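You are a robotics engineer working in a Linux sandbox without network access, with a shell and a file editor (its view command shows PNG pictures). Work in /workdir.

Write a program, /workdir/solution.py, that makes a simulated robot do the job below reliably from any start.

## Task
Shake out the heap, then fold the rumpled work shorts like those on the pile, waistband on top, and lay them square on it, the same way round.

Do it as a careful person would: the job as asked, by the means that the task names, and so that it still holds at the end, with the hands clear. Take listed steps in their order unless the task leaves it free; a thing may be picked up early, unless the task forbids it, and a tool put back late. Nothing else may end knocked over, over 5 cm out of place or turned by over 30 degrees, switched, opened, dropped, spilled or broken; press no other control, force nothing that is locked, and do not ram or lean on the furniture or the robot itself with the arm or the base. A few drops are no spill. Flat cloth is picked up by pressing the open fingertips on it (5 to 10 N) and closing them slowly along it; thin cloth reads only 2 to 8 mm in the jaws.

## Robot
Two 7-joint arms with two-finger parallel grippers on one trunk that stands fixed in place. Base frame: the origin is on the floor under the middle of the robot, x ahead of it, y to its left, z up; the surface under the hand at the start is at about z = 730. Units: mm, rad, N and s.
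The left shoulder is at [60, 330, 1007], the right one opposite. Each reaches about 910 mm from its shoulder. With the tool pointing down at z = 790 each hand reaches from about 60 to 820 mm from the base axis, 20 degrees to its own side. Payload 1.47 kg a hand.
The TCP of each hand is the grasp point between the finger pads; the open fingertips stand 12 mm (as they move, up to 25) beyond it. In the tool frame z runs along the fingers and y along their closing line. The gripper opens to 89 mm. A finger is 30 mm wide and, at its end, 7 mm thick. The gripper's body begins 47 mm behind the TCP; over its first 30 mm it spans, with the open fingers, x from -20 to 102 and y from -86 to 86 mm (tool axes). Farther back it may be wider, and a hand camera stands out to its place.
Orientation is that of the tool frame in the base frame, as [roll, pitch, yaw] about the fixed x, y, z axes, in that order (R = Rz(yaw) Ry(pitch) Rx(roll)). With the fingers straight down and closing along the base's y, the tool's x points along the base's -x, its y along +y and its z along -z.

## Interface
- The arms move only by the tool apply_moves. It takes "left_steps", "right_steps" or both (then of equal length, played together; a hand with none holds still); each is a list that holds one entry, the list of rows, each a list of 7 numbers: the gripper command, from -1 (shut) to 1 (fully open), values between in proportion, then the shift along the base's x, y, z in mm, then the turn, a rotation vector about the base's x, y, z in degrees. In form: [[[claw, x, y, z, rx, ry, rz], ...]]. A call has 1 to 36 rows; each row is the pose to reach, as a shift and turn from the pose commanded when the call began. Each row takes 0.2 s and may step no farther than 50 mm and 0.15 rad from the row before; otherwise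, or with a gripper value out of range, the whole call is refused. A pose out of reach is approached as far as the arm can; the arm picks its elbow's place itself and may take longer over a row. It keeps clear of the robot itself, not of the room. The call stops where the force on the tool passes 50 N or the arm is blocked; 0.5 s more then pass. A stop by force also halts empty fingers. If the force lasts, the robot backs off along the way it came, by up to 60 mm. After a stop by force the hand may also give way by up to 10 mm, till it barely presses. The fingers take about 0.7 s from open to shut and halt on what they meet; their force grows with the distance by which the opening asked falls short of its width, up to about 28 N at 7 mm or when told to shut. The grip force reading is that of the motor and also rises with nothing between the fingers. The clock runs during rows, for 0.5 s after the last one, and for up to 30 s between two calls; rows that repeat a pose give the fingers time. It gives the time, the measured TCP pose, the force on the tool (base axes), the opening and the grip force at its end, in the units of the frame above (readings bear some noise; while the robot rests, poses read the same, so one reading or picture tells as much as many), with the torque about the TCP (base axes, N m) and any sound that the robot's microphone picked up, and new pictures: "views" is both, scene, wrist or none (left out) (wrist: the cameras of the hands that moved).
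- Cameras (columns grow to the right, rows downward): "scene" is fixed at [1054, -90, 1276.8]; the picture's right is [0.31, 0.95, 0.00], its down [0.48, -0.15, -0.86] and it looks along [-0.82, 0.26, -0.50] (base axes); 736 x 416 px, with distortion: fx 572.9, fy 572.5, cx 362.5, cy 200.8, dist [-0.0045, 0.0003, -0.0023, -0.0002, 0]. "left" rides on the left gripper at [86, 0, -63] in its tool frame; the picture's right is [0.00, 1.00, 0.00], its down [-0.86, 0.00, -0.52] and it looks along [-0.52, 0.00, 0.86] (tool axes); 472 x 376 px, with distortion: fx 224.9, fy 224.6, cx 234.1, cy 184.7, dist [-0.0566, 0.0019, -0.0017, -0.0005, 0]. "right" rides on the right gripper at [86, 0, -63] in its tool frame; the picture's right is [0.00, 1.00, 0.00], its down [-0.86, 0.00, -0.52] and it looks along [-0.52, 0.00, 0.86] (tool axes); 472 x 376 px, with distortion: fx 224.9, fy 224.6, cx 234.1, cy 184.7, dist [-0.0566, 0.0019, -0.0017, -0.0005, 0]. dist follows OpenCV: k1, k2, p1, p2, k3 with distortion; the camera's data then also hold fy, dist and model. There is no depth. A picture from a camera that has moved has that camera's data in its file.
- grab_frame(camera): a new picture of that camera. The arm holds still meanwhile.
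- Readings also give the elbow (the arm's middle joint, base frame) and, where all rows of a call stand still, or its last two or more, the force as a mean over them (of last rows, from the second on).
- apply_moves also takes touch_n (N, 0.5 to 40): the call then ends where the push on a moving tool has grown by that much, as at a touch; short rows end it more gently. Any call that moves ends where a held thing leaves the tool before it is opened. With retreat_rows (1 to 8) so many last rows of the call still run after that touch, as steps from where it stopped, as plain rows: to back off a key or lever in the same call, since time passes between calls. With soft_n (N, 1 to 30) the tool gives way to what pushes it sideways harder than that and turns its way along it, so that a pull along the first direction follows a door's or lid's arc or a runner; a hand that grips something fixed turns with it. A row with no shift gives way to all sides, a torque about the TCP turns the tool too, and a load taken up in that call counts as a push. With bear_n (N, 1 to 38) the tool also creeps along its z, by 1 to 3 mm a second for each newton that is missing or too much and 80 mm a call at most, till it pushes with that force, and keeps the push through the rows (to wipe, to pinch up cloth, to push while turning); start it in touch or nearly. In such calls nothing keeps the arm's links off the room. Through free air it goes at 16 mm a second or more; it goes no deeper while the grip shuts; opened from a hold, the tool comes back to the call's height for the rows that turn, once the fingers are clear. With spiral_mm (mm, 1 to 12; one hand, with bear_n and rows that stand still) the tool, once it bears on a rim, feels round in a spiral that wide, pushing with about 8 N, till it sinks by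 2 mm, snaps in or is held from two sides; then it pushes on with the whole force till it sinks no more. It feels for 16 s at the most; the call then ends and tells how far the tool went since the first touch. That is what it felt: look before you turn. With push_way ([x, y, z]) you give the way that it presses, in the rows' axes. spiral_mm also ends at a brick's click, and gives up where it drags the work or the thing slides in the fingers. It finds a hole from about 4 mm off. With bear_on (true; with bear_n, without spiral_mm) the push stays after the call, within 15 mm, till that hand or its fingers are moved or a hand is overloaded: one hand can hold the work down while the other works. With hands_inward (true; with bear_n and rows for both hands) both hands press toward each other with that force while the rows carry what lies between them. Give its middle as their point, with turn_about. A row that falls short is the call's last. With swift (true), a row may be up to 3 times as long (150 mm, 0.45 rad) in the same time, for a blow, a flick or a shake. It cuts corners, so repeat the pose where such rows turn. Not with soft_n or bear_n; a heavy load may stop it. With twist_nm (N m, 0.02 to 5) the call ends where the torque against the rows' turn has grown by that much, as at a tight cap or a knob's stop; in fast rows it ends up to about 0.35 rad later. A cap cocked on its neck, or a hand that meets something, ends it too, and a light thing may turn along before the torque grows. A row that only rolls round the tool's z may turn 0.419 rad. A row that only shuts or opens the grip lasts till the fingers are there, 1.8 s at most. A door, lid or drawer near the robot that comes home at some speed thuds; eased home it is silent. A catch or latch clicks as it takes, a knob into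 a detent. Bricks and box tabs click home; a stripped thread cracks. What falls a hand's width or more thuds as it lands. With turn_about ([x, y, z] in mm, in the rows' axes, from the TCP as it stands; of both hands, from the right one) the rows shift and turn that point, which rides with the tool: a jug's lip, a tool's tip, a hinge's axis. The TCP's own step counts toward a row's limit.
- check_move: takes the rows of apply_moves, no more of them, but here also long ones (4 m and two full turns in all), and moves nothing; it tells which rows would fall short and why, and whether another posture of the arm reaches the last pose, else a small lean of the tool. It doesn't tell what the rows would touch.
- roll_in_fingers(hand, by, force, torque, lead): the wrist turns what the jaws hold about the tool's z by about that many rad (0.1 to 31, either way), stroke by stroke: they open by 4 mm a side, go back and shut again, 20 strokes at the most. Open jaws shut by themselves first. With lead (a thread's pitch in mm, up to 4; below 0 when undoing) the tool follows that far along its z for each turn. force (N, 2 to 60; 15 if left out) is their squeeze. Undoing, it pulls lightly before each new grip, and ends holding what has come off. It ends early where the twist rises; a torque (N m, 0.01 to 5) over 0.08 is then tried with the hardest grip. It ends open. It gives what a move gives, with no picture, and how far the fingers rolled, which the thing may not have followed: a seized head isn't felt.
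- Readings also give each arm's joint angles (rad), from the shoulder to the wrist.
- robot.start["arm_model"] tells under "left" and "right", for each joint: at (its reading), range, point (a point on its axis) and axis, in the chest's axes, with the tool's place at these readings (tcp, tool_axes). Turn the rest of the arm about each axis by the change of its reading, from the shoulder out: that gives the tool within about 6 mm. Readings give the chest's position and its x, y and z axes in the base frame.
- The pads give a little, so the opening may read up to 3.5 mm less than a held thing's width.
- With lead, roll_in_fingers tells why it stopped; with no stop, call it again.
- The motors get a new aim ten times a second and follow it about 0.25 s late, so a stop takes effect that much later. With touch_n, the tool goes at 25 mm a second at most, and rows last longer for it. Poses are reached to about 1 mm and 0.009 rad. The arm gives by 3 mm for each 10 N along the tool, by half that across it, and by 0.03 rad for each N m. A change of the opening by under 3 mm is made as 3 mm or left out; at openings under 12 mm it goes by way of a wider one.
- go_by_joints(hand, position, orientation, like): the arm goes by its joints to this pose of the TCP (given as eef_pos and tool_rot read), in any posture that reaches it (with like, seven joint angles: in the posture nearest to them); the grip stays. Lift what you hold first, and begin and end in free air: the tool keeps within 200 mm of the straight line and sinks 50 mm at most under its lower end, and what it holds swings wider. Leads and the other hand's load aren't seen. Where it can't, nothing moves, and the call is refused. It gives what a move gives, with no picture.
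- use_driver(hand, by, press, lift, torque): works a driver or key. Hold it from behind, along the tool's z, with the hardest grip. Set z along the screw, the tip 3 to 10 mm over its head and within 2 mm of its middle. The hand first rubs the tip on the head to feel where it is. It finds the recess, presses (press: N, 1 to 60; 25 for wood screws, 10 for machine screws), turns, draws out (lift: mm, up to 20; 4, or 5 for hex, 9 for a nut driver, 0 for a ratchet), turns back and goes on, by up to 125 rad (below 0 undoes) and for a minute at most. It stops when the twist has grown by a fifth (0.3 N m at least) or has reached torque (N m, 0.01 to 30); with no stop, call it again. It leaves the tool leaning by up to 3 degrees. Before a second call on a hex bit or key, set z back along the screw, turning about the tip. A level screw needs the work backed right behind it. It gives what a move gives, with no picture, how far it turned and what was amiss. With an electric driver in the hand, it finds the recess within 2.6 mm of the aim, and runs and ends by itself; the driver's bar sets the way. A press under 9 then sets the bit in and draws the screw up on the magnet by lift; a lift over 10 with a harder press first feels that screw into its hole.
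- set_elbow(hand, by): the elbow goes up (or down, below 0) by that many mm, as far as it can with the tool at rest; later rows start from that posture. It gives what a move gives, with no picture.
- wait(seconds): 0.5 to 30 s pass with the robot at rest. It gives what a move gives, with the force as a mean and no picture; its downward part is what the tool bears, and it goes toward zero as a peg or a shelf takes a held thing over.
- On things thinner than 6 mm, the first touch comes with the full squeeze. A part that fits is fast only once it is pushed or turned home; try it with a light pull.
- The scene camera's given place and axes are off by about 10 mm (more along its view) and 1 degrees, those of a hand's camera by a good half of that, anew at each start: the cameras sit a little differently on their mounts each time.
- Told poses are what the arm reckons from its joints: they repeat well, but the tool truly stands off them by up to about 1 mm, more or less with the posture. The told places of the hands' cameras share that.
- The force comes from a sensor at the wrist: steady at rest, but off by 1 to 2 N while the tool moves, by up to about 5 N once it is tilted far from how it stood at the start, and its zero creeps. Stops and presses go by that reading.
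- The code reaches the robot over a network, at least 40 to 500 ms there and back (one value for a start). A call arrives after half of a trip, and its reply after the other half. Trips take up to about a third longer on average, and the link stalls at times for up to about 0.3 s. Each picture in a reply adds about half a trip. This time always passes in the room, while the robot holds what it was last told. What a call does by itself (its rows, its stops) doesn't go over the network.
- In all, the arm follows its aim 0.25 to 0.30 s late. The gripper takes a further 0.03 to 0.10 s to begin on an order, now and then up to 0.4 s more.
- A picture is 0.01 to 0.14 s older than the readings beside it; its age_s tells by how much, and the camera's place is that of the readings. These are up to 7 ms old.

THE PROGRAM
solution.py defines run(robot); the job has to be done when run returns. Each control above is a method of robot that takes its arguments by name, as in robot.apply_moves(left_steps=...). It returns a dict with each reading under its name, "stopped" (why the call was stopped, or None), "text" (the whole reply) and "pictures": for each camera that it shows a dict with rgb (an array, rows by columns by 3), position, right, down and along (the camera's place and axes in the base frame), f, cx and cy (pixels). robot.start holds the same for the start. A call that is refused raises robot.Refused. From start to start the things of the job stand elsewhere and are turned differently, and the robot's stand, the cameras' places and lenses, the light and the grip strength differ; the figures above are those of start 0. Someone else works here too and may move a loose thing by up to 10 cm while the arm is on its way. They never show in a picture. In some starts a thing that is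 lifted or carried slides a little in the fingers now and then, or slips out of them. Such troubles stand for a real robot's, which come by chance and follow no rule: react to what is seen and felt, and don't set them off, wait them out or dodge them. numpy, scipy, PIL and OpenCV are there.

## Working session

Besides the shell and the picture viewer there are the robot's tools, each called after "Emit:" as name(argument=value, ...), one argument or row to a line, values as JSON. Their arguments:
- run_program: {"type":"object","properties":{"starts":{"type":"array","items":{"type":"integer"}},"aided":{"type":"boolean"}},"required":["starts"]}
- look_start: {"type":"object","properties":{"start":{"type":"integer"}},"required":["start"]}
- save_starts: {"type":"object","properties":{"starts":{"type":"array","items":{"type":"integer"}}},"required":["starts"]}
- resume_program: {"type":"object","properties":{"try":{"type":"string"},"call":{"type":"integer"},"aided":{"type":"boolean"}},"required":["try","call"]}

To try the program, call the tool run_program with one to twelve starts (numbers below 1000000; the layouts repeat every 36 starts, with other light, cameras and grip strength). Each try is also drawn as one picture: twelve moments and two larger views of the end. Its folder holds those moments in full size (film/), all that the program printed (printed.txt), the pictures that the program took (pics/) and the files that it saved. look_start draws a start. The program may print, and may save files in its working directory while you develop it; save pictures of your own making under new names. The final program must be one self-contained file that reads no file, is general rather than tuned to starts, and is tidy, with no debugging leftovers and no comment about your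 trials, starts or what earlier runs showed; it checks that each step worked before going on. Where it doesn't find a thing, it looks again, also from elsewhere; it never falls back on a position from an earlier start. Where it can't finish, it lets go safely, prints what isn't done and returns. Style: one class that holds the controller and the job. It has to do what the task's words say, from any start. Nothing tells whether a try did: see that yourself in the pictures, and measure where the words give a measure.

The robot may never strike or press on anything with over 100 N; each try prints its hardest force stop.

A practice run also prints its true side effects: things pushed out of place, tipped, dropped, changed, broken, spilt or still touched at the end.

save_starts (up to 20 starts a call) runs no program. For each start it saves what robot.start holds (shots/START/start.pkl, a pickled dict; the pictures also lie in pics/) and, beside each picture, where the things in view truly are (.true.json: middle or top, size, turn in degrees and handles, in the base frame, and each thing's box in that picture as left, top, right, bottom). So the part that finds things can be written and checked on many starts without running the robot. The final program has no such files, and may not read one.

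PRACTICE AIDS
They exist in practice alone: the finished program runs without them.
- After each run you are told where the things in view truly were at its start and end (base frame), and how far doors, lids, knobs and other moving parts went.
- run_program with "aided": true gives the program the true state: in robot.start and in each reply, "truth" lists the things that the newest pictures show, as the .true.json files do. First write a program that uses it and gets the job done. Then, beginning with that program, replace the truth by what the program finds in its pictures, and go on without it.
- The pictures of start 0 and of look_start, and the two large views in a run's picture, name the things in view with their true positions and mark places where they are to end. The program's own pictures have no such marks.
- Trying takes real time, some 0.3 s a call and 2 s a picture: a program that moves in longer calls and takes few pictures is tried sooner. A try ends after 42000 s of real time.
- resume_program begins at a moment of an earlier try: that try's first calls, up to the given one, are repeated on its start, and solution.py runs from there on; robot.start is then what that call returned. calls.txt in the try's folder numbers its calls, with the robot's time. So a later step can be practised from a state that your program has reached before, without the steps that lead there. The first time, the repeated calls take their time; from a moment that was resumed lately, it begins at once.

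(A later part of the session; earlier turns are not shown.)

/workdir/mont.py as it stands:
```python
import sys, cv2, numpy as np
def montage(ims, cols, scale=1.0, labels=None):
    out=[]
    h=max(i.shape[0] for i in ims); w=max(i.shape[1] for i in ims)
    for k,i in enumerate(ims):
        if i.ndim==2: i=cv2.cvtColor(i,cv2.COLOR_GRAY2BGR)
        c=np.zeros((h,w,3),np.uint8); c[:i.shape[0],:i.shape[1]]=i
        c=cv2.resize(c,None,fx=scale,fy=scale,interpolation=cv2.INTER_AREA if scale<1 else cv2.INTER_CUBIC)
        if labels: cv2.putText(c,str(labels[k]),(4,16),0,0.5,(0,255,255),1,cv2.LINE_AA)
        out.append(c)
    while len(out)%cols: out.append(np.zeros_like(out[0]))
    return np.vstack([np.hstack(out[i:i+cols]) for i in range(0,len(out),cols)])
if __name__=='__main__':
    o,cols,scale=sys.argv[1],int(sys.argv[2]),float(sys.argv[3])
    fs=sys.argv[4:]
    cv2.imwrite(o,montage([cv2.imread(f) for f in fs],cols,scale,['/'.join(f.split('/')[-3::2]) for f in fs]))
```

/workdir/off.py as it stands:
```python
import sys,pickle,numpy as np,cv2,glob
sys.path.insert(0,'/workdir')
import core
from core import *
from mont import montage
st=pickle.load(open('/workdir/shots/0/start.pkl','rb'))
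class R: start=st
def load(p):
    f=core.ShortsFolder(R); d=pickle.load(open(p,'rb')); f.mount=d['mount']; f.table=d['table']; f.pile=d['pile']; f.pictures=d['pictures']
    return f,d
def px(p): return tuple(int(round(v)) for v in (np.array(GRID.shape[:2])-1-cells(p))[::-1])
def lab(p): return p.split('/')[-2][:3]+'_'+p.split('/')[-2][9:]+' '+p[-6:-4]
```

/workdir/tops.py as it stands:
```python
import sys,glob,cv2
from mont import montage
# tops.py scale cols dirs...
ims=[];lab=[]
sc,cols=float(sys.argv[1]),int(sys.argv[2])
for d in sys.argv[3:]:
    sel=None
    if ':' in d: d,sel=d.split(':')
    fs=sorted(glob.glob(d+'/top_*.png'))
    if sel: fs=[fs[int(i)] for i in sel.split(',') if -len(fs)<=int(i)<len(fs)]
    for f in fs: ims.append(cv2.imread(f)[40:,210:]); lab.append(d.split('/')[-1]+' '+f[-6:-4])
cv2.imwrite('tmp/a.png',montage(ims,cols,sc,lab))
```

```bash
cd /workdir && sed -n 800,1198p core.py
```

```text
        return np.inf, None, None

    def lift_pair(self, poses, swing, widest, yaws=None):
        """Brings two pinched places up abreast, draws the cloth between them taut and shakes it. Returns the gap."""
        swung = {h: np.clip(poses[h][3] + swing, -110, 135) for h in HANDS}
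        yaws = swung if yaws is None else {h: np.clip(swung[h] + wrap(yaws[h] - swung[h], 180), -135, 135) for h in HANDS}
        first = np.linalg.norm((poses["left"] - poses["right"])[:2])
        gap, middle = min(first - 10, widest), (poses["left"] + poses["right"])[:2] / 2
        stations = []
        for part in (0.0, 0.33, 0.67, 1.0):
            half = toward(90 - swing * (1 - part)) * (first - 10 + (gap - first + 10) * part) / 2
            centre = middle + (np.array([560, 180]) - middle) * part
            stations.append({h: ([*(centre + side * half), self.table + 170 + 430 * part],
                                 poses[h][3] + (yaws[h] - poses[h][3]) * part) for h, side in SIDES})
        self.carry(*stations)
        if gap < widest - 5:
            self.move({h: self.shifted(h, [0, side * (widest - gap) / 2, 0]) for h, side in SIDES}, touch_n=2.5)
            self.move({h: self.shifted(h, [0, -3 * side, 0]) for h, side in SIDES})
        self.shake(HANDS)
        return self.pose["left"][1] - self.pose["right"][1]

    def abreast(self, x, y, height, gap):
        return {h: ([x, y + side * gap / 2, self.table + height], None) for h, side in SIDES}

    def lay_toward_robot(self, gap):
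        """Draws what hangs from both hands over the table, so that its lower end lies far from the robot."""
        room = min(self.free_width(), self.edge + 600) - self.edge
        y = self.edge + room / 2 + 10
        far = min(y + 60, 60 + gap / 2)
        self.carry(*(self.abreast(*station) for station in (
            (790, far, 565, gap), (808, far, 505, gap), (765, far, 415, gap), (650, (y + far) / 2, 378, gap),
            (300, y, 45, min(gap, room - 70)))))
        self.let_go(HANDS)

    def lay_flat(self, gap, outs, aside):
        """Draws shorts that hang by the waist over the table: hems near, the right seam just over its edge."""
        middle = self.edge + HOLD_WIDTH - LAY_OVERHANG - 5 + aside
        yaws = {h: np.clip(self.pose[h][3] + SLANT, -135, 135) for h in HANDS}

        def corners(x):
            y = middle + (x - 483) * np.tan(np.radians(SLANT))
            return {h: (x, y) + side * gap / 2 * toward(90 + SLANT) for h, side in SIDES}
        self.carry(*({h: ([*point, self.table + height], yaws[h]) for h, point in corners(x).items()}
                     for x, height in ((215, 560), (220, 425), (380, 395), (690, 75))))
        self.touch_down(corners(712), {h: toward(heading(out) + SLANT) for h, out in outs.items()})

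    def touch_down(self, points, outs):
        """Brings the pinched corners down to these points and lets go of them."""
        self.holding = set()
        poses = {h: self.stance(h, points[h], self.pose[h][3], 45, self.table + 6, turns=[0])[0] for h in HANDS}
        if all(pose is not None for pose in poses.values()) and self.move(poses, step=25):
            self.smooth_out(outs)
        else:
            self.let_go(HANDS)

    def hold_by_waist(self, mask):
        """Takes the shorts by their waistband and lays them flat. Returns False if it is not at hand."""
        edge, inward, whole = self.waistband(mask)
        length, distance = 0 if edge is None else np.linalg.norm(edge[-1] - edge[0]), distance_to(mask)
        whole = whole and length > 345
        if length < 280 or not whole and self.history[-1] == "band":
            return False
        way = (edge[-1] - edge[0]) / length
        hidden = not whole and distance(edge[0] + 357 * way + 15 * inward)[0] < -6
        whole = length > 322 and not hidden     # a corner may be turned under
        if whole:
            other = edge[::-1], True
        elif hidden:
            other = np.vstack([edge[:86], edge[0] + 372 * way])[::-1], True
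        else:
            other = edge[:-12][:72][::-1], False
        grips = []
        for end, corner in ((edge, True), other):
            along = unit(end[20] - end[3])
            deeper = unit(inward - (inward @ along) * along)
            points = end[0] + np.array([(26, 26), (34, 30), (44, 34)] if corner else [(0, 40)]) @ [along, deeper]
            point, out = points[np.argmin(np.maximum(distance(points), -14))], -unit(deeper + corner * along)
            if not self.can_pinch(point, 45 * out) or distance(point)[0] > -8:
                return False
            grips.append((point, out, corner))
        options = [(*self.plan_pair([left[0], right[0]], [heading(left[1]) + 90, heading(right[1]) + 90]),
                    dict(left=left, right=right)) for left, right in (grips, grips[::-1])]
        _, poses, swing, grips = min(options, key=lambda option: option[0])
        if poses is None:
            return False
        self.history.append("waist" if whole else "band")
        if self.pinch(poses, {h: grips[h][1] for h in HANDS}, 45):
            slants = {h: 45 * side * grips[h][2] for h, side in SIDES}
            gap = self.lift_pair(poses, swing, 375, {h: slants[h] - 90 for h in HANDS})
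            self.lay_flat(gap, {h: toward(slants[h]) for h in HANDS}, np.sign(sum(slants.values())) * (172 - gap / 2))
        else:
            self.history[-1] = "missed"
        return True

    def was_just_held(self, point):
        """Whether a point lies near the line between the places where the hands last let go."""
        return bool(self.released) and np.linalg.norm(
            np.linspace(self.released[0], self.released[-1], 20) - point, axis=1).min() < 115

    def hold_by_tips(self, mask):
        """Takes the shorts by two corners far apart, spreads and shakes them. Returns False if none will do."""
        worn, pairs = self.held_twice if self.history[-1] == "tips" else [], []
        grips = [grip for grip in self.tip_grips(mask) if all(np.linalg.norm(grip[0] - point) > 115 for point in worn)]
        just_held = [int(self.was_just_held(grip[0])) for grip in grips]
        for i, a in enumerate(grips):
            for j, b in enumerate(grips[:i]):
                length = way_through(mask, a[0], b[0])
                fresh = just_held[i] + just_held[j] < (1 if self.history[-1] in ("waist", "band") else 2)
                if length > 400 and np.linalg.norm(a[0] - b[0]) > 200 and fresh:
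                    pairs.append((length + 2 * (min(a[2], 70) + min(b[2], 70)), a, b))
        for _, a, b in sorted(pairs, key=lambda pair: -pair[0])[:3]:
            _, poses, swing = min((self.plan_pair([left[0], right[0]], [left[1], right[1]])
                                   for left, right in ((a, b), (b, a))), key=lambda plan: plan[0])
            if poses:
                again = [self.history[-1] == "tips" and self.was_just_held(poses[h][:2]) for h in HANDS]
                self.history.append("tips")
                if self.pinch(poses):
                    self.lay_toward_robot(self.lift_pair(poses, swing, 570))
                self.held_twice = [point for point, twice in zip(self.released, again) if twice]
                return True
        return False

    def spread(self, mask, smooth):
        """Takes the shorts one step nearer to lying flat; a hold that has just left them creased is not repeated."""
        last = self.history[-1]
        stuck = self.history[-2:] == ["missed"] * 2 or last == "waist" and not smooth and "one" not in self.history[-7:]
        if self.has_room() and last != "begun" and not stuck:
            if (smooth or last != "waist") and self.hold_by_waist(mask):
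                return
            legs_free = last in ("waist", "band") and mask.sum() > 0.8 * fill(placed(FLAT, [750, 300, 0])).sum()
            if (legs_free or last in ("one", "tips")) and self.history[-4:] != ["tips"] * 4 and self.hold_by_tips(mask):
                return
        self.history.append("one")
        self.hang_by_one(mask)

    # ---- Folding ----

    @staticmethod
    def sides_at(mask, place, s):
        """How far the silhouette reaches to the right and to the left of the centre line, s from the waist."""
        across = np.arange(-380, 380, 1.0)
        inside = across[distance_to(mask)(placed(np.c_[np.full(len(across), -s), across], place)) < 0]
        return (inside.min(), inside.max()) if len(inside) else (0.0, 0.0)

    def lies_flat(self, mask):
        """The shorts' place if they lie flat with their hems near; else None."""
        place, misfit = fit(FLAT, mask, [SLANT], self.edge)
        limit = min(13 + 3 * self.history.count("waist"), 24)
        right, left = self.sides_at(mask, place, 150)
        return place if np.percentile(abs(misfit), 90) < limit and left - right > 478 - limit else None

    def overhangs(self, place):
        """How far the right seam stands over the table's edge, at the cross fold and at the hem."""
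        return self.edge - placed([(-HOLD_AT, -HOLD_WIDTH), (-470, -294)], place)[:, 1]

    def lack_of_room(self, place):
        """How far flat shorts have to go to the left, lest they slide off the table once they are halved."""
        return max(self.overhangs(place) - (35, 46))

    def lies_halved(self, mask):
        """The shorts' place if one leg lies on the other; else None."""
        place, misfit = fit(HALF, mask, [SLANT], self.edge)
        covered = self.sides_at(mask, place, HOLD_AT - 20)[1] > -18
        return place if covered and np.percentile(abs(misfit), 90) < 24 and abs(place[2] - SLANT) < 14 else None

    def fold_in_half(self, mask, place):
        """Lays the left leg on the right one, held by its side seam and by its hem corner. Returns True if they held."""
        left = toward(place[2] + 90)
        drag = max(self.lack_of_room(place), 0) * left
        rim = placed(smooth_rim(mask) - place[:2], [0, 0, -place[2]])
        grips = {"left": (np.array([-100, self.sides_at(mask, place, 100)[1]]) - 22 * toward(70), 70, 0),
                 "right": (rim[np.argmax(rim @ toward(135))] + (27, -19), TAB_WAY, TAB_SHORT)}
        poses, start, end, outs = {}, {}, {}, {}
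        for hand, (point, out, short) in grips.items():
            start[hand], end[hand] = (placed(p, place) + drag for p in (point, point * [1, -1] + (0, short)))
            outs[hand] = toward(place[2] + out)
            poses[hand] = self.stance(hand, start[hand], place[2] + out - 90, 15, self.table)[0]
        if any(pose is None for pose in poses.values()):
            return False
        if not self.pinch({h: pose - np.r_[drag, np.zeros(5)] for h, pose in poses.items()}, outs, 42):
            return False
        self.holding = set()
        if np.linalg.norm(drag) > 3:
            self.move({h: self.shifted(h, np.r_[drag, -12]) for h in HANDS}, step=12)
        turns = {"left": 2 * wrap(place[2] - poses["left"][3], 180), "right": -82 - poses["right"][3]}
        ahead = toward(place[2])

        def arc(part, rise, slack):
            leg = {}
            for h in HANDS:
                tip = np.r_[start[h] + (end[h] - start[h]) * part + (h == "right") * slack * ahead,
                            self.table + (12 if h == "left" else 16) + rise * np.linalg.norm(end[h] - start[h]) / 2]
                yaw = poses[h][3] + part * turns[h]
                lean = self.at(h, tip + (0, 0, 24), yaw, way=toward(yaw) if h == "left" else left)[4:6]
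                leg[h] = self.tipped(tip, yaw, lean)
            return leg
        held = self.move(arc(0.06, 0.25, 0.3 * SLACK), arc(0.25, 0.6, 0.8 * SLACK), arc(0.5, 0.78, SLACK),
                         arc(0.75, 0.6, SLACK), step=40)
        held = self.move(arc(0.94, 0.25, SLACK), step=25) and held
        taut = arc(0.94, 0.25, 0)["right"]
        touched = not self.move({"right": taut}, step=3.5, touch_n=2.5)
        slack = touched * ((self.pose["right"] - taut)[:2] @ ahead + 3)
        held = self.move(arc(1, 0, slack), step=25) and held and slack < 12 and self.holds(*HANDS)
        for hand, wipe, rise in (("right", 38 * toward(place[2] - 168), 4), ("left", -42 * left, 8)):
            self.move({hand: self.shifted(hand, grip=-0.1), "rows": 3}, {"rows": 2},
                      {hand: self.shifted(hand, np.r_[wipe, rise], -0.1), "rows": 3},
                      {hand: self.shifted(hand, np.r_[wipe - 15 * left, 60], -0.1)})
        self.released = []
        return held

    def take_at_fold(self, mask, place):
        """Grips all layers at either end of the cross fold. Returns the gap between the fingertips, or None.

        The left hand pinches the centre fold; the right one takes the seams over the table's edge from the side."""
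        turn = place[2] - SKEW
        left = toward(turn + 90)
        fold = placed([-HOLD_AT, self.sides_at(mask, place, HOLD_AT - 20)[1]], place)
        pose = self.stance("left", fold - INSET * left, turn, 0, self.table + 4, turns=[0])[0]
        right = placed([-HOLD_AT, self.sides_at(mask, place, HOLD_AT)[0]], place)
        pull = self.edge - OVERHANG - min(right[1], fold[1] - HOLD_WIDTH + 10)
        seam = fold - left * (fold[1] - self.edge + 9) / left[1]

        def slid(way):
            return {"left": pose + np.r_[way * left, 6, np.zeros(4)]}

        def beside(back, height, grip):
            lying = self.tipped([*(seam - back * left), self.table + height], turn, 85 * left)
            return {"right": np.r_[lying[:6], grip]}
        if pose is None or not self.pinch({"left": pose}, {"left": left}, INSET + 20, press=8):
            return None
        self.holding = set()
        self.move(slid(0), slid(pull), step=12)
        arrived = self.move(beside(80, 170, OPEN), beside(80, -8, OPEN), beside(12, -8, OPEN))
        for attempt in range(4 * arrived):
            self.move(beside(-19, -8, OPEN), touch_n=8)
            self.move(dict(beside(-13, 2, 0.4), rows=2), beside(-3, 8, 0.26), {"rows": 2}, beside(0, 5, -0.4),
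                      beside(0, 4, SHUT), {"rows": 2})
            width = self.reading["right_width"]
            if self.holds(*HANDS) and (2.85 if attempt < 2 else 0) < width < 14:
                self.holding = set(HANDS)
                return np.linalg.norm(fold - seam) + pull - INSET
            if width >= 14:     # the jaws have the table's top
                seam = seam - 5 * left
            else:               # the jaws have one leg at the most: both hands draw the shorts farther out
                pull -= 16
                self.move({**slid(pull), **beside(16, 4, SHUT)}, step=6)
            self.move(dict(right=self.shifted("right", grip=OPEN), rows=3), beside(16, -8, OPEN))
        self.let_go(HANDS)
        return None

    def drape_on_pile(self, gap):
        """Lets both ends hang from the cross fold and draws them onto the pile, the legs underneath."""
        turn = heading(self.pose["right"][4:6]) - 90
        yaw = self.pose["left"][3] - turn
        here = (self.pose["left"][:3] + 24 * self.rotation(self.pose["left"])[:, 2])[:2]

        def hold(point, angle, height, low=0.0):
            left = toward(angle + 90)
            return {"left": self.tipped([*point, height], yaw + angle, 10 * (1 - low) * toward(angle)),
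                    "right": self.tipped([*(point - (gap - 1) * left), height], angle, (85 - 25 * low) * left)}

        def over(u, height, low=0.0):
            point = placed([u, PACKET[:, 1].max() - INSET - 10 + 8 * low], self.pile)
            return hold(point, self.pile[2], self.table + PILE_TOP + height, low)
        if not self.move(hold(here, turn, self.table + 40), hold(here, turn, self.table + 370), step=35):
            raise Slipped
        self.shake(HANDS, 60)
        if not (self.move(over(200, 280), {"rows": 3})
                and self.move(over(200, 212), over(110, 200), over(10, 115, 0.4), step=20)):
            raise Slipped
        self.holding = set()
        for _ in range(2):
            if self.move(over(-77, 45, 0.9), over(-105, 26, 1), over(-105, 16, 1), step=15):
                break
        self.leave_packet()

    def leave_packet(self):
        """Frees one hand after the other from the cross fold, while the other one keeps the packet in place."""
        out = {h: np.r_[side * toward(self.pile[2] + 90), 0] for h, side in SIDES}

        def draw_out(hand, rise):
            self.move({hand: self.shifted(hand, (0, 0, rise), -0.6), "rows": 3}, {"rows": 2})
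            self.move({hand: self.shifted(hand, 50 * out[hand])}, step=15)
        draw_out("left", 4)
        self.move(*({"left": self.shifted("left", way * out["left"] + (0, 0, rise))}
                    for way, rise in ((10, 50), (-85, 50))), {"rows": 1})
        self.move({"left": self.shifted("left", (0, 0, -42))}, step=15)
        self.move({"left": self.shifted("left")}, {"rows": 4}, bear_n=5, bear_on=True)
        draw_out("right", 7)
        self.move({h: self.shifted(h, 10 * out[h] + (0, 0, 50)) for h in HANDS},
                  {h: self.at(h, self.pose[h][:3] + 70 * out[h] + (0, 0, 220)) for h in HANDS})
        self.move({"right": self.rest_pose("right")})

    def measure_packet(self):
        """How far cloth reaches beyond the pile's near, right, far and left edge, and how creased its top is."""
        parts = self.view_pile(PILE_TOP + 14)
        self.pile_shape = placed(smooth_rim(parts[0], 10) - self.pile[:2], [0, 0, -self.pile[2]])
        rim = placed(GRID[np.any(parts, 0)] - self.pile[:2], [0, 0, -self.pile[2]])
        beyond = np.r_[PACKET.min(0) - rim.min(0), rim.max(0) - PACKET.max(0)]
        shade = np.log(self.top_view(self.pictures[0], self.table + PILE_TOP + 20)[0].mean(2) + 5)
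        creases = ndimage.gaussian_filter(shade, 2) - ndimage.gaussian_filter(shade, 7)
        return beyond, creases[fill(placed([(-95, 0), (60, 0), (60, 115), (-95, 115)], self.pile))].std()

    def lies_neatly(self):
        """Whether the shorts lie smooth and square on the pile; the first attempts are judged more strictly."""
        beyond, creases = self.measure_packet()
        limit = min(12 + 4 * self.history.count("take"), 23)
        return (beyond - (3, 6, 0, 0)).max() < limit and creases < 0.04

    def lift_off_pile(self):
        """Takes the badly laid shorts off the pile again."""
        self.history.append("one")
        self.make_room()
        for spot, opening in (((85, 45), 40), ((-40, 30), 40), ((-40, 30), 55)):
            pose = self.stance("left", placed(spot, self.pile), self.pile[2], 90, self.table + PILE_TOP + 14)[0]
            if pose is not None and self.pinch({"left": pose}, opening=opening, press=5):
                self.pile_shape = PACKET
                self.carry({"left": ([*pose[:2], self.table + 480], None)})
                self.shake_and_draw_out()
                self.find_pile()
                return
        raise Unfinished("the shorts lie on the pile, but not neatly")

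    # ---- The job ----

    def advance(self):
        """Looks at the shorts and takes the next step. Returns True once they lie neatly on the pile."""
        mask = self.survey()
        if mask is None:
            if "take" not in self.history[-2:]:
                raise Unfinished("the shorts are not to be seen on the table")
            self.lift_off_pile()
            return False
        if not self.history:
            self.feel_table(mask)
            self.history.append("begun")
        last, place = self.history[-1], None
        if last in ("halved", "take") and "halved" in self.history[-3:]:
            halved = self.lies_halved(mask)
            if halved is not None:
                return self.lay_on_pile(mask, halved)
        if last in ("waist", "band", "missed") and self.history[-3:] != ["missed"] * 3:
            place = self.lies_flat(mask)
        if place is not None and -43 < self.lack_of_room(place) < 25 and abs(place[2] - SLANT) < 6:
            self.history.append("halved" if self.fold_in_half(mask, place) else "missed")
        elif not self.make_room(mask):
            self.spread(mask, place is not None)
        return False

    def lay_on_pile(self, mask, place):
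        """Brings the pile within reach of both hands, then folds the halved shorts across onto it."""
        self.check_pile()
        if np.linalg.norm((self.pile - NEAR_SPOT)[:2]) > 40:
            if not self.move_board(NEAR_SPOT, 15, mask) and np.linalg.norm((self.pile - NEAR_SPOT)[:2]) > 40:
                self.history.append("missed")
            return False
        self.rest()
        self.history.append("take")
        gap = self.take_at_fold(mask, place)
        if gap is None:
            return False
        self.drape_on_pile(gap)
        if self.lies_neatly():
            return True
        if self.reading["t"] > PATIENCE - 450:
            raise Unfinished("the shorts lie on the pile, but not neatly")
        self.lift_off_pile()
        return False

    def fold_onto_pile(self):
        self.get_bearings()
        for _ in range(ROUNDS):
            if self.reading["t"] > PATIENCE:
                break
            try:
                if self.advance():
                    return
            except Slipped:
                self.history.append("missed")
                self.put_down()
        raise Unfinished("the shorts could not be folded neatly")

    def tidy_up(self):
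        """Lets go, slides the board back to its place and takes the hands away."""
        if any(pose[6] < OPEN or pose[2] < self.table + 150 for pose in self.pose.values()):
            self.put_down()
        self.rest()
        if self.home is not None:
            self.move_board(self.home, 18)
            self.rest()
            if np.linalg.norm((self.pile - self.home)[:2]) > 40 or abs(self.pile[2] - self.home[2]) > 20:
                raise Unfinished("the board is not back in its place")

    def work(self):
        for step in (self.fold_onto_pile, self.tidy_up):
            try:
                step()
            except (Unfinished, self.robot.Refused) as trouble:
                print("Not done:", trouble)
```

```bash
cd /workdir && cat tmp/neat.py && python tmp/neat.py 031 2>&1 | tail -20
```

```text
import sys; sys.path.insert(0,'/workdir')
from off import *
rows=[]
for p in [p for r in sys.argv[1:] for p in sorted(glob.glob('runs/%s_*/top_*.pkl'%r))]:
    f,d=load(p)
    if d['tag'] not in ('final','draped','laid') or d['mask'] is not None: continue
    pile=d['pile']; U,V=np.meshgrid(np.arange(200,-200,-2.),np.arange(220,-200,-2.),indexing='ij')
    P=placed(np.dstack([U,V]),pile); P=np.dstack([P,np.full(U.shape,f.table+44+20)])
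    ims=[];r=[]
    for pic in f.pictures:
        u,v=f.project(pic,P); c=cv2.remap(pic['rgb'].astype('f4'),u,v,cv2.INTER_CUBIC); ims.append(c)
        g=np.log(c.mean(2)+5); hp=cv2.GaussianBlur(g,(0,0),2)-cv2.GaussianBlur(g,(0,0),7)
        reg=(U>-95)&(U<60)&(V<115)&(V>0); r.append(np.sqrt((hp[reg]**2).mean())*1000)
    im=ims[0]; g=np.median(im[60:140,60:110]); im=np.ascontiguousarray(np.clip((im-g)*2.2+130,0,255).astype('u1')[...,::-1])
    cv2.polylines(im,[np.round((np.array([220,200])-PACKET[:,::-1])/2).astype(int)],True,(0,255,255),1)
    t=d['truth']; rows.append((min(r),im,'%s %.0f %.0f z%d'%(lab(p)[1:-3],min(r),max(r),t['top_z']-774 if t else 0)))
rows.sort(key=lambda r:r[0]); print(len(rows))
cv2.imwrite('tmp/a.png',montage([r[1] for r in rows],7 if len(rows)>12 else 4,1.05 if len(rows)>12 else 1.8,[r[2] for r in rows]))
/workdir/tmp/neat.py:12: RuntimeWarning: invalid value encountered in log
  g=np.log(c.mean(2)+5); hp=cv2.GaussianBlur(g,(0,0),2)-cv2.GaussianBlur(g,(0,0),7)
10
```

View /workdir/tmp/a.png

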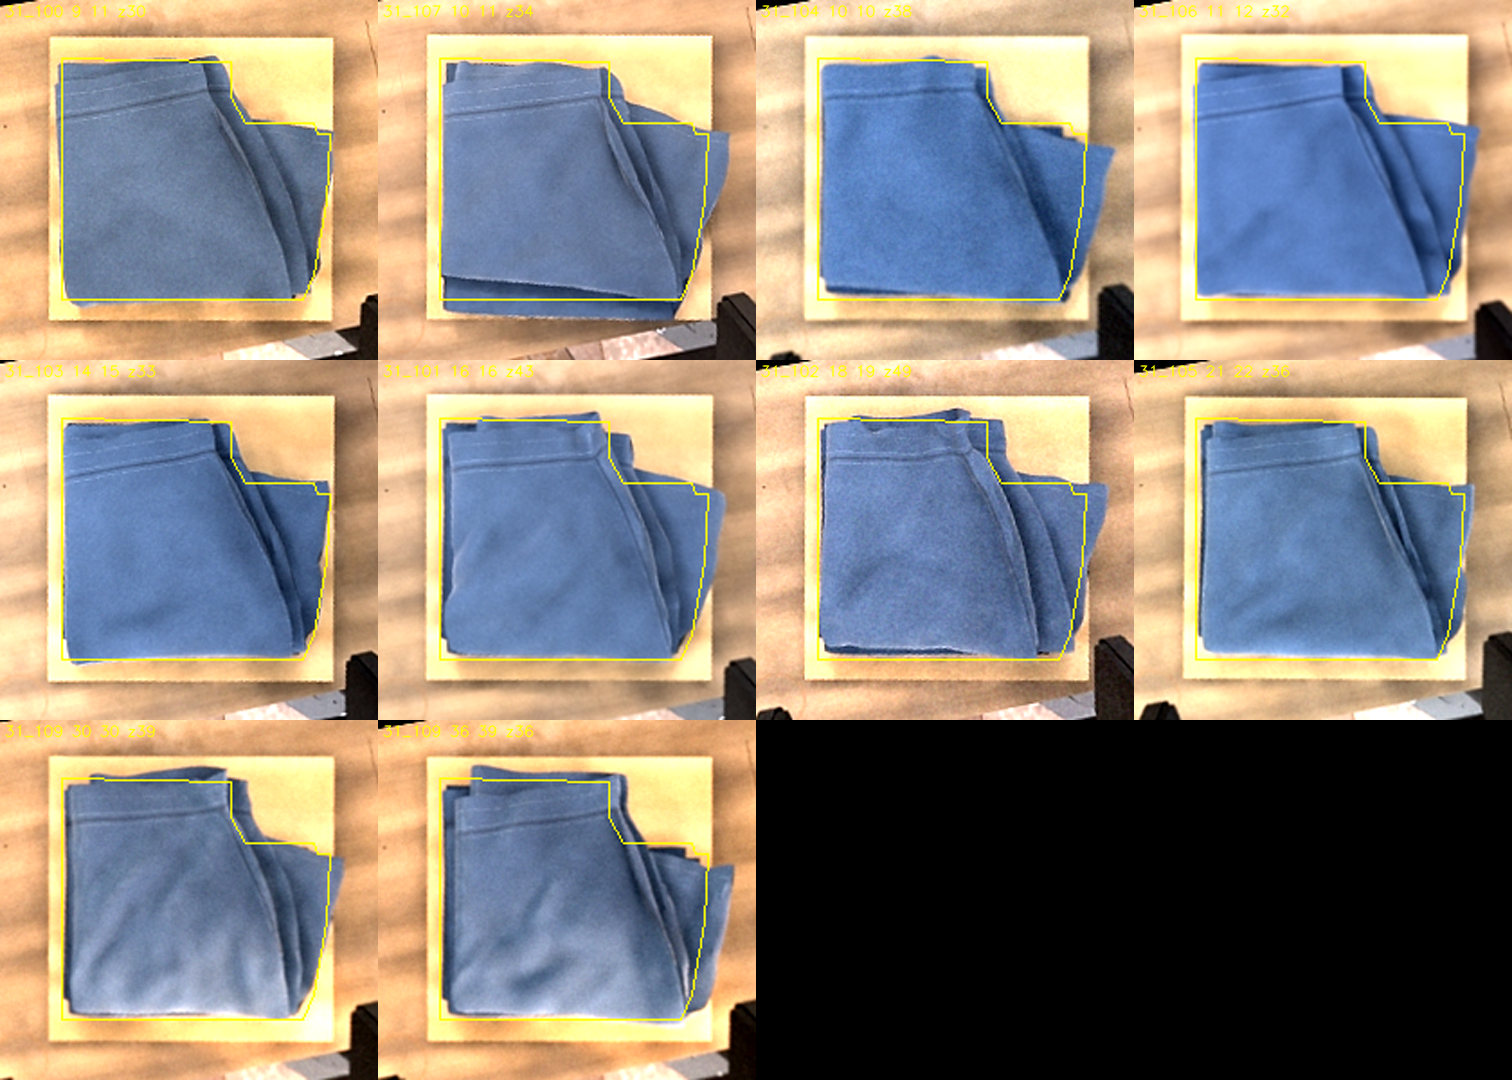

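```bash
cd /workdir && cat dev.py && cat exp.py && cat tmp/steps.py && python tmp/steps.py 031
```

```text
import os, pickle, time, json
class Tap:
    def __init__(s, robot, owner):
        s.r = robot; s.start = robot.start; s.Refused = robot.Refused; s.n = 0; s.o = owner; s.truth = None; s.pile = None; s.t0 = time.time()
    def __getattr__(s, name):
        def call(**kw):
            t0 = time.time(); s.n += 1
            try: l = getattr(s.r, name)(**kw)
            except s.Refused as e:
                s.o.log('REFUSED', s.n, name, e); raise
            if name == 'check_move': return l
            for t in l.get('truth') or []:
                if t['name'] == 'blue work shorts': s.truth = t
                if t['name'].startswith('folded') and t['centre'][2] > 759: s.pile = t
            if 't' not in l: return l
            notes = [x[:170] for x in l['text'].split('\n') if (':' not in x[:26] and not x.startswith(('left joints', 'right joints'))) or 'sound' in x]
            opts = {k: v for k, v in kw.items() if not k.endswith('_steps') and k not in ('views', 'like', 'position', 'orientation')}
            notes = [x for x in notes if not x.startswith('hardest')]
            s.o.log('#%d' % s.n, name[:5], opts or '', 't%.1f' % l['t'], 'r%.0f' % (time.time()-t0), *['%s%s F%s w%s/%.0f e%d q%s' % (h[0], np.round(l[h+'_eef_pos']).astype(int).tolist(), l[h+'_wrist_force'], l[h+'_width'], l[h+'_finger_force'], l[h+'_elbow'][1], np.round(np.array(l[h+'_joint angles'])[[2,4,6]], 1).tolist()) for h in HANDS if h+'_steps' in kw or kw.get('hand') == h], *notes)
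            if any(t['name'] == 'blue work shorts' for t in l.get('truth') or []): s.o.log('   true', s.o.brief())
            return l
        return call

class Dev(ShortsFolder):
    KEEP = ('robot', 'reading')
    def __init__(s, robot, state=None):
        s.k = 0
        tap = Tap(robot, s)
        if state is None: super().__init__(tap)
        else:
            s.__dict__.update(pickle.load(open(state, 'rb'))); s.robot = tap; s.reading = robot.start; tap.n = s.calls
    def log(s, *a):
        with open('log.txt', 'a') as f: print(*a, file=f)
    def note(s, *a):
        s.log('==', *a); print(*a, flush=True)
    def save(s, tag=''):
        s.calls = s.robot.n
        pickle.dump({k: v for k, v in s.__dict__.items() if k not in s.KEEP}, open('state_%d.pkl' % s.calls, 'wb'))
        s.log('== saved', tag, 'call', s.calls, s.robot.truth and s.robot.truth['centre'], s.robot.pile and s.robot.pile['centre'], s.pile.round())
    film = None; mask = None; drapes = 0; limit = 330; redo_until = 0; redo_limit = 330
    def play(s, rows, **o):
        if s.film and o.get('views') == 'none' and 'bear_n' not in o: o['views'] = s.film
        return super().play(rows, **o)
    def filmed(s, kind, f, *a):
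        s.film = kind
        try: return f(*a)
        finally: s.film = None
    def advance(s):
        if s.reading['t'] > s.limit and s.history[-1] not in ('halved', 'take', 'waist'):
            s.survey(); s.draw('end', s.mask); raise Unfinished('time')
        s.save(' '.join(s.history[-3:]))
        return super().advance()
    def survey(s):
        s.mask = super().survey(); s.seen = s.pictures; s.polys = []
        return s.mask
    def waistband(s, mask):
        r = super().waistband(mask)
        if r[0] is not None: s.polys.append(r[0]); s.log('== band', round(np.linalg.norm(r[0][-1]-r[0][0])), r[2])
        return r
    def pinch(s, poses, *a, **k):
        tag = s.history[-1] if not s.stage else s.stage
        s.draw(tag, s.mask, [p[:2] for p in poses.values()], s.polys, pictures=s.seen); s.log('==', tag, [np.round(p).astype(int).tolist() for p in poses.values()])
        ok = super().pinch(poses, *a, **k)
        if not ok: s.log('== pinch failed')
        return ok
    stage = None
    def brief(s):
        t = s.robot.truth
        return t and (np.round(t['own_corners']+[t['neck']]).astype(int).tolist(), t['top_z'], t['lies_open'])
    def lies_flat(s, mask):
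        place, m = fit(FLAT, mask, [SLANT], s.edge); r = super().lies_flat(mask); s.polys.append(placed(FLAT, place))
        s.log('== flat fit', place.round(1).tolist(), s.overhangs(place).round(), np.percentile(abs(m), [50, 90, 100]).round(1), r is not None, s.brief()); return r
    def lies_halved(s, mask):
        place, m = fit(HALF, mask, [SLANT], s.edge); r = super().lies_halved(mask); s.polys.append(placed(HALF, place))
        s.log('== half fit', place.round(1), np.percentile(abs(m), [50, 90, 100]).round(1), r is not None, s.brief()); return r
    def lift_pair(s, *a):
        g = super().lift_pair(*a); s.log('== gap', round(g)); return g
    def fold_in_half(s, *a):
        s.stage = 'fold'
        try: return s.filmed('scene', super().fold_in_half, *a)
        finally: s.stage = None
    def drape_on_pile(s, *a):
        return s.filmed('both', super().drape_on_pile, *a)
    def move_board(s, goal, *a):
        if goal is NEAR_SPOT: s.draw('halved', s.mask, [], s.polys, pictures=s.seen)
        return super().move_board(goal, *a)
    def take_at_fold(s, mask, place):
        s.log('== sides', s.sides_at(mask, place, HOLD_AT), 'overhangs', s.overhangs(place).round())
        g = s.filmed('both', super().take_at_fold, mask, place); s.log('== took', g, s.reading['left_width'], s.reading['right_width']); return g
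    tidy = True
    def tidy_up(s):
        if s.tidy: super().tidy_up()
    def put_down(s):
        s.log('== put down', s.holding); return super().put_down()
    def measure_packet(s):
        beyond, creases = super().measure_packet(); pile = s.pile; s.drapes += 1
        s.draw('final', None, [], [placed(PACKET, pile)], height=s.table+50)
        t = s.robot.truth; loc = lambda p: np.r_[placed(np.array(p[:2])-pile[:2], [0, 0, -pile[2]]), p[2]-774].round().astype(int).tolist()
        s.log('== final beyond', beyond.round(), 'creases', round(creases, 3), *(('top', t['top_z']-774, 'corners', [loc(p) for p in t['corners']], 'own', [loc(p) for p in t['own_corners']], 'neck', loc(t['neck'])) if t else ()))
        pictures = s.pictures; s.move({'left': s.rest_pose('left')})
        side = s.look(right=s.eye([*placed([0, -330], pile), s.table+230], pile[2]+80, 70*toward(pile[2]+80)))['right']
        cv2.imwrite('side_%d.png' % s.drapes, side['rgb'][..., ::-1]); s.move({'right': s.rest_pose('right')}); s.pictures = pictures
        s.save('draped')
        return beyond, creases
    def lies_neatly(s):
        ok = super().lies_neatly(); s.log('== neat', ok)
        if not ok and s.reading['t'] > s.redo_limit: raise Unfinished('not neat')
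        return ok and s.reading['t'] > s.redo_until
    def draw(s, tag, mask=None, marks=(), polys=(), pictures=None, height=None):
        pictures = pictures or s.pictures
        tot = np.zeros(GRID.shape[:2]+(3,)); W = np.zeros(GRID.shape[:2])
        for p in pictures:
            c, sh = s.top_view(p, height or s.table+6); w = sh*(1e-12+ndimage.distance_transform_edt(sh)**3); tot += c*w[..., None]; W += w
        im = np.clip(tot/np.maximum(W, 1e-13)[..., None]*1.35, 0, 255).astype(np.uint8)
        px = lambda p: tuple(int(round(v)) for v in cells(p)[::-1])
        if mask is not None and mask.any():
            for p in outline(mask)[::4]: im[px(p)[::-1]] = (255, 255, 0)
        for poly in polys: cv2.polylines(im, [np.array([px(p) for p in poly])], True, (0, 255, 255), 1)
        t = s.robot.truth
        if t:
            for p, col in zip(t['own_corners']+[t['neck']], [(255, 0, 0), (255, 128, 0), (0, 255, 0), (0, 160, 0), (255, 255, 255)]): cv2.circle(im, px(p), 3, col, -1)
        for p in marks: cv2.drawMarker(im, px(p), (255, 0, 255), cv2.MARKER_TILTED_CROSS, 10, 2)
        s.k += 1
        im = np.ascontiguousarray(im[::-1, ::-1, ::-1])
        cv2.putText(im, '%s c%d %s' % (tag, s.robot.n, t['lies_open'] if t else ''), (im.shape[1]-330, im.shape[0]-6), 0, 0.5, (255, 255, 255), 1, cv2.LINE_AA)
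        cv2.imwrite('top_%02d.png' % s.k, im)
        pickle.dump(dict(mask=mask, truth=t, pictures=pictures, mount=s.mount, table=s.table, tag=tag, pile=s.pile, held=s.released, history=s.history, true_pile=s.robot.pile), open('top_%02d.pkl' % s.k, 'wb'))

def run(robot):
    s = Dev(robot)
    s.limit, s.redo_limit = 690, 540
    s.work()
    if s.robot.truth: s.log('== end', s.robot.truth, s.robot.pile)
    print(' '.join(s.history), '| real', round(time.time()-s.robot.t0))
import sys,glob,re,pickle,numpy as np,ast
# for each unfolding step: which true corners were pinched, grip widths, next openness
for run in sys.argv[1:]:
  for d in sorted(glob.glob('runs/%s_start*'%run),key=lambda s:int(s.split('start')[-1])):
    try: L=open(d+'/log.txt').read().split('\n')
    except: continue
    tops=[pickle.load(open(f,'rb')) for f in sorted(glob.glob(d+'/top_*.pkl'))]
    ev=[(i,l) for i,l in enumerate(L) if re.match(r'== (one|tips|waist|band|fold|take|turn) \[',l)]
    tops=[t for t in tops if t['tag'] in ('one','tips','waist','band','fold','take','turn')]
    out=[]
    for (i,l),t in zip(ev,tops):
        tag=l.split()[1]
        if tag in('take',): break
        P=np.array(ast.literal_eval(l[l.index('['):]))[:,:2]
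        tr=t['truth']; C=np.array(tr['own_corners'])[:,:2]
        names=[]
        for p in P:
            dd=np.linalg.norm(C-p,axis=1)
            names.append(''.join('HhWw'[k] for k in np.argsort(dd) if dd[k]<75) or '-')
        w=None;k=0
        for m in L[i+1:i+14]:
            if m.startswith('== pinch failed'): w='FAIL';break
            if m.startswith('#') and 'bear_n' in m: k=1
            elif m.startswith('#') and k: w=w or '/'.join(re.findall(r' w(-?[\d.]+)/',m))
            if m.startswith('== saved'): break
        out.append('%s(%s %s o%.2f)'%(tag,','.join(names),w,tr['lies_open']) if tag!='fold' else 'FOLD')
    print(d[5:],' '.join(out))
031_start100 one(- 7.2 o0.20) tips(h,- 4.0/4.0 o0.45) band(W,w 3.5/4.8 o0.56) waist(W,Hw 3.5/3.5 o0.66) FOLD
031_start101 one(- 10.0 o0.18) one(hW 4.0 o0.22) tips(-,h 6.4/3.2 o0.38) tips(w,h 5.2/6.0 o0.60) one(- 11.6 o0.27) one(Wh 3.2 o0.21) tips(w,h 5.2/6.0 o0.42) tips(H,h 8.8/6.0 o0.52) waist(w,W 4.0/3.2 o0.68) FOLD
031_start102 one(- 7.6 o0.18) one(w 5.7 o0.24) tips(h,w 10.6/5.3 o0.42) tips(-,w 3.4/4.2 o0.34) waist(W,w 3.4/4.6 o0.62) one(h 4.6 o0.75) tips(-,h 2.3/4.2 o0.33) tips(H,h 4.2/4.2 o0.65) waist(w,W 3.4/4.2 o0.70) FOLD
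031_start103 one(- 7.7 o0.18) tips(h,- 9.1/8.0 o0.41) waist(W,w 3.2/3.5 o0.60) FOLD
031_start104 one(- 7.3 o0.20) tips(h,- 4.8/4.8 o0.43) band(W,w 3.5/6.4 o0.61) waist(W,Hw 3.5/6.8 o0.68) one(h 8.8 o0.69) tips(w,h 5.3/3.5 o0.43) tips(H,h 4.0/4.4 o0.58) waist(w,W 4.0/4.8 o0.68) FOLD
031_start105 one(- 7.5 o0.18) tips(h,- 3.5/4.5 o0.36) waist(W,w 4.0/3.5 o0.57) FOLD
031_start106 one(- 6.8 o0.20) tips(h,- 8.8/4.4 o0.42) waist(W,wH 3.6/3.9 o0.51) FOLD
031_start107 one(- 9.0 o0.18) one(Ww 6.2 o0.22) tips(h,w 4.7/4.3 o0.40) tips(h,H 5.9/3.5 o0.53) waist(W,w 3.5/4.3 o0.73) FOLD
031_start108 one(- 8.1 o0.18) one(Wh 8.8 o0.24) tips(-,h 8.1/3.6 o0.40) one(h 3.1 o0.32) tips(-,h 4.4/3.9 o0.36) tips(w,h 5.7/3.1 o0.57) tips(w,- 5.2/4.7 o0.55) tips(W,- 5.2/4.7 o0.56) one(- 6.5 o0.44) tips(h,- 2.3/4.4 o0.33) tips(h,- 4.4/6.0 o0.57) waist(W,wH 3.6/3.9 o0.58) one(h 3.9 o0.71) tips(H,h 4.4/4.4 o0.34) tips(w,h 6.5/3.6 o0.56)
031_start109 one(- 9.3 o0.18) tips(h,- 4.3/4.1 o0.34) waist(W,w 3.5/3.5 o0.68) FOLD
031_start110 one(- 7.2 o0.20) tips(h,- 9.2/4.8 o0.47) waist(W,wH 3.6/4.8 o0.55) one(h 8.4 o0.66) tips(H,h 9.2/4.0 o0.33) one(h 5.5 o0.35) tips(H,h 12.0/8.4 o0.31) tips(H,h 6.8/4.0 o0.58) waist(w,W 4.8/4.8 o0.69) tips(H,h 7.9/6.5 o0.88) waist(w,W 4.8/5.5 o0.79) tips(H,h 8.8/7.9 o0.88) waist(w,W 5.2/6.5 o0.74) one(H 4.8 o0.82)
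031_start111 one(- 8.0 o0.20) tips(h,- 4.5/6.1 o0.38) waist(W,wH 3.5/4.0 o0.53) one(h 4.5 o0.72) tips(-,h 7.7/4.5 o0.32) tips(H,h 6.7/6.7 o0.66) waist(w,W 3.5/3.5 o0.72) FOLD
```

```bash
cd /workdir && python tops.py 0.55 6 runs/031_start110 runs/031_start108 && grep "== flat fit\|== band\|== gap" runs/031_start110/log.txt | cut -c1-200
```

```text
== gap 570
== band 381 True
== gap 346
== flat fit [749.0, 130.0, -1.8] [50. 71.] [  6.3  70.2 226.8] False ([[694, -47, 732], [281, 421, 742], [753, 311, 746], [704, -62, 760], [734, 121, 733]], 769.0, 0.66)
== band 201 False
== gap 514
== gap 467
== gap 564
== band 368 True
== gap 329
== flat fit [741.2, 125.8, -6.6] [32. 34.] [ 1.4  4.2 14.3] False ([[310, 458, 742], [229, -50, 755], [707, -54, 731], [746, 299, 731], [739, 124, 733]], 757.0, 0.88)
== gap 564
== band 344 True
== gap 318
== flat fit [743.7, 129.1, -6.4] [29. 32.] [ 1.6  4.7 19.4] False ([[310, 461, 737], [229, -44, 752], [705, -49, 731], [743, 301, 731], [742, 125, 733]], 757.0, 0.88)
== gap 564
== band 339 True
== gap 318
== flat fit [746.3, 130.1, -6.3] [29. 33.] [ 2.3  7.7 31.8] False ([[314, 461, 737], [247, 38, 732], [705, -49, 732], [744, 296, 731], [744, 125, 732]], 757.0, 0.82)
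```

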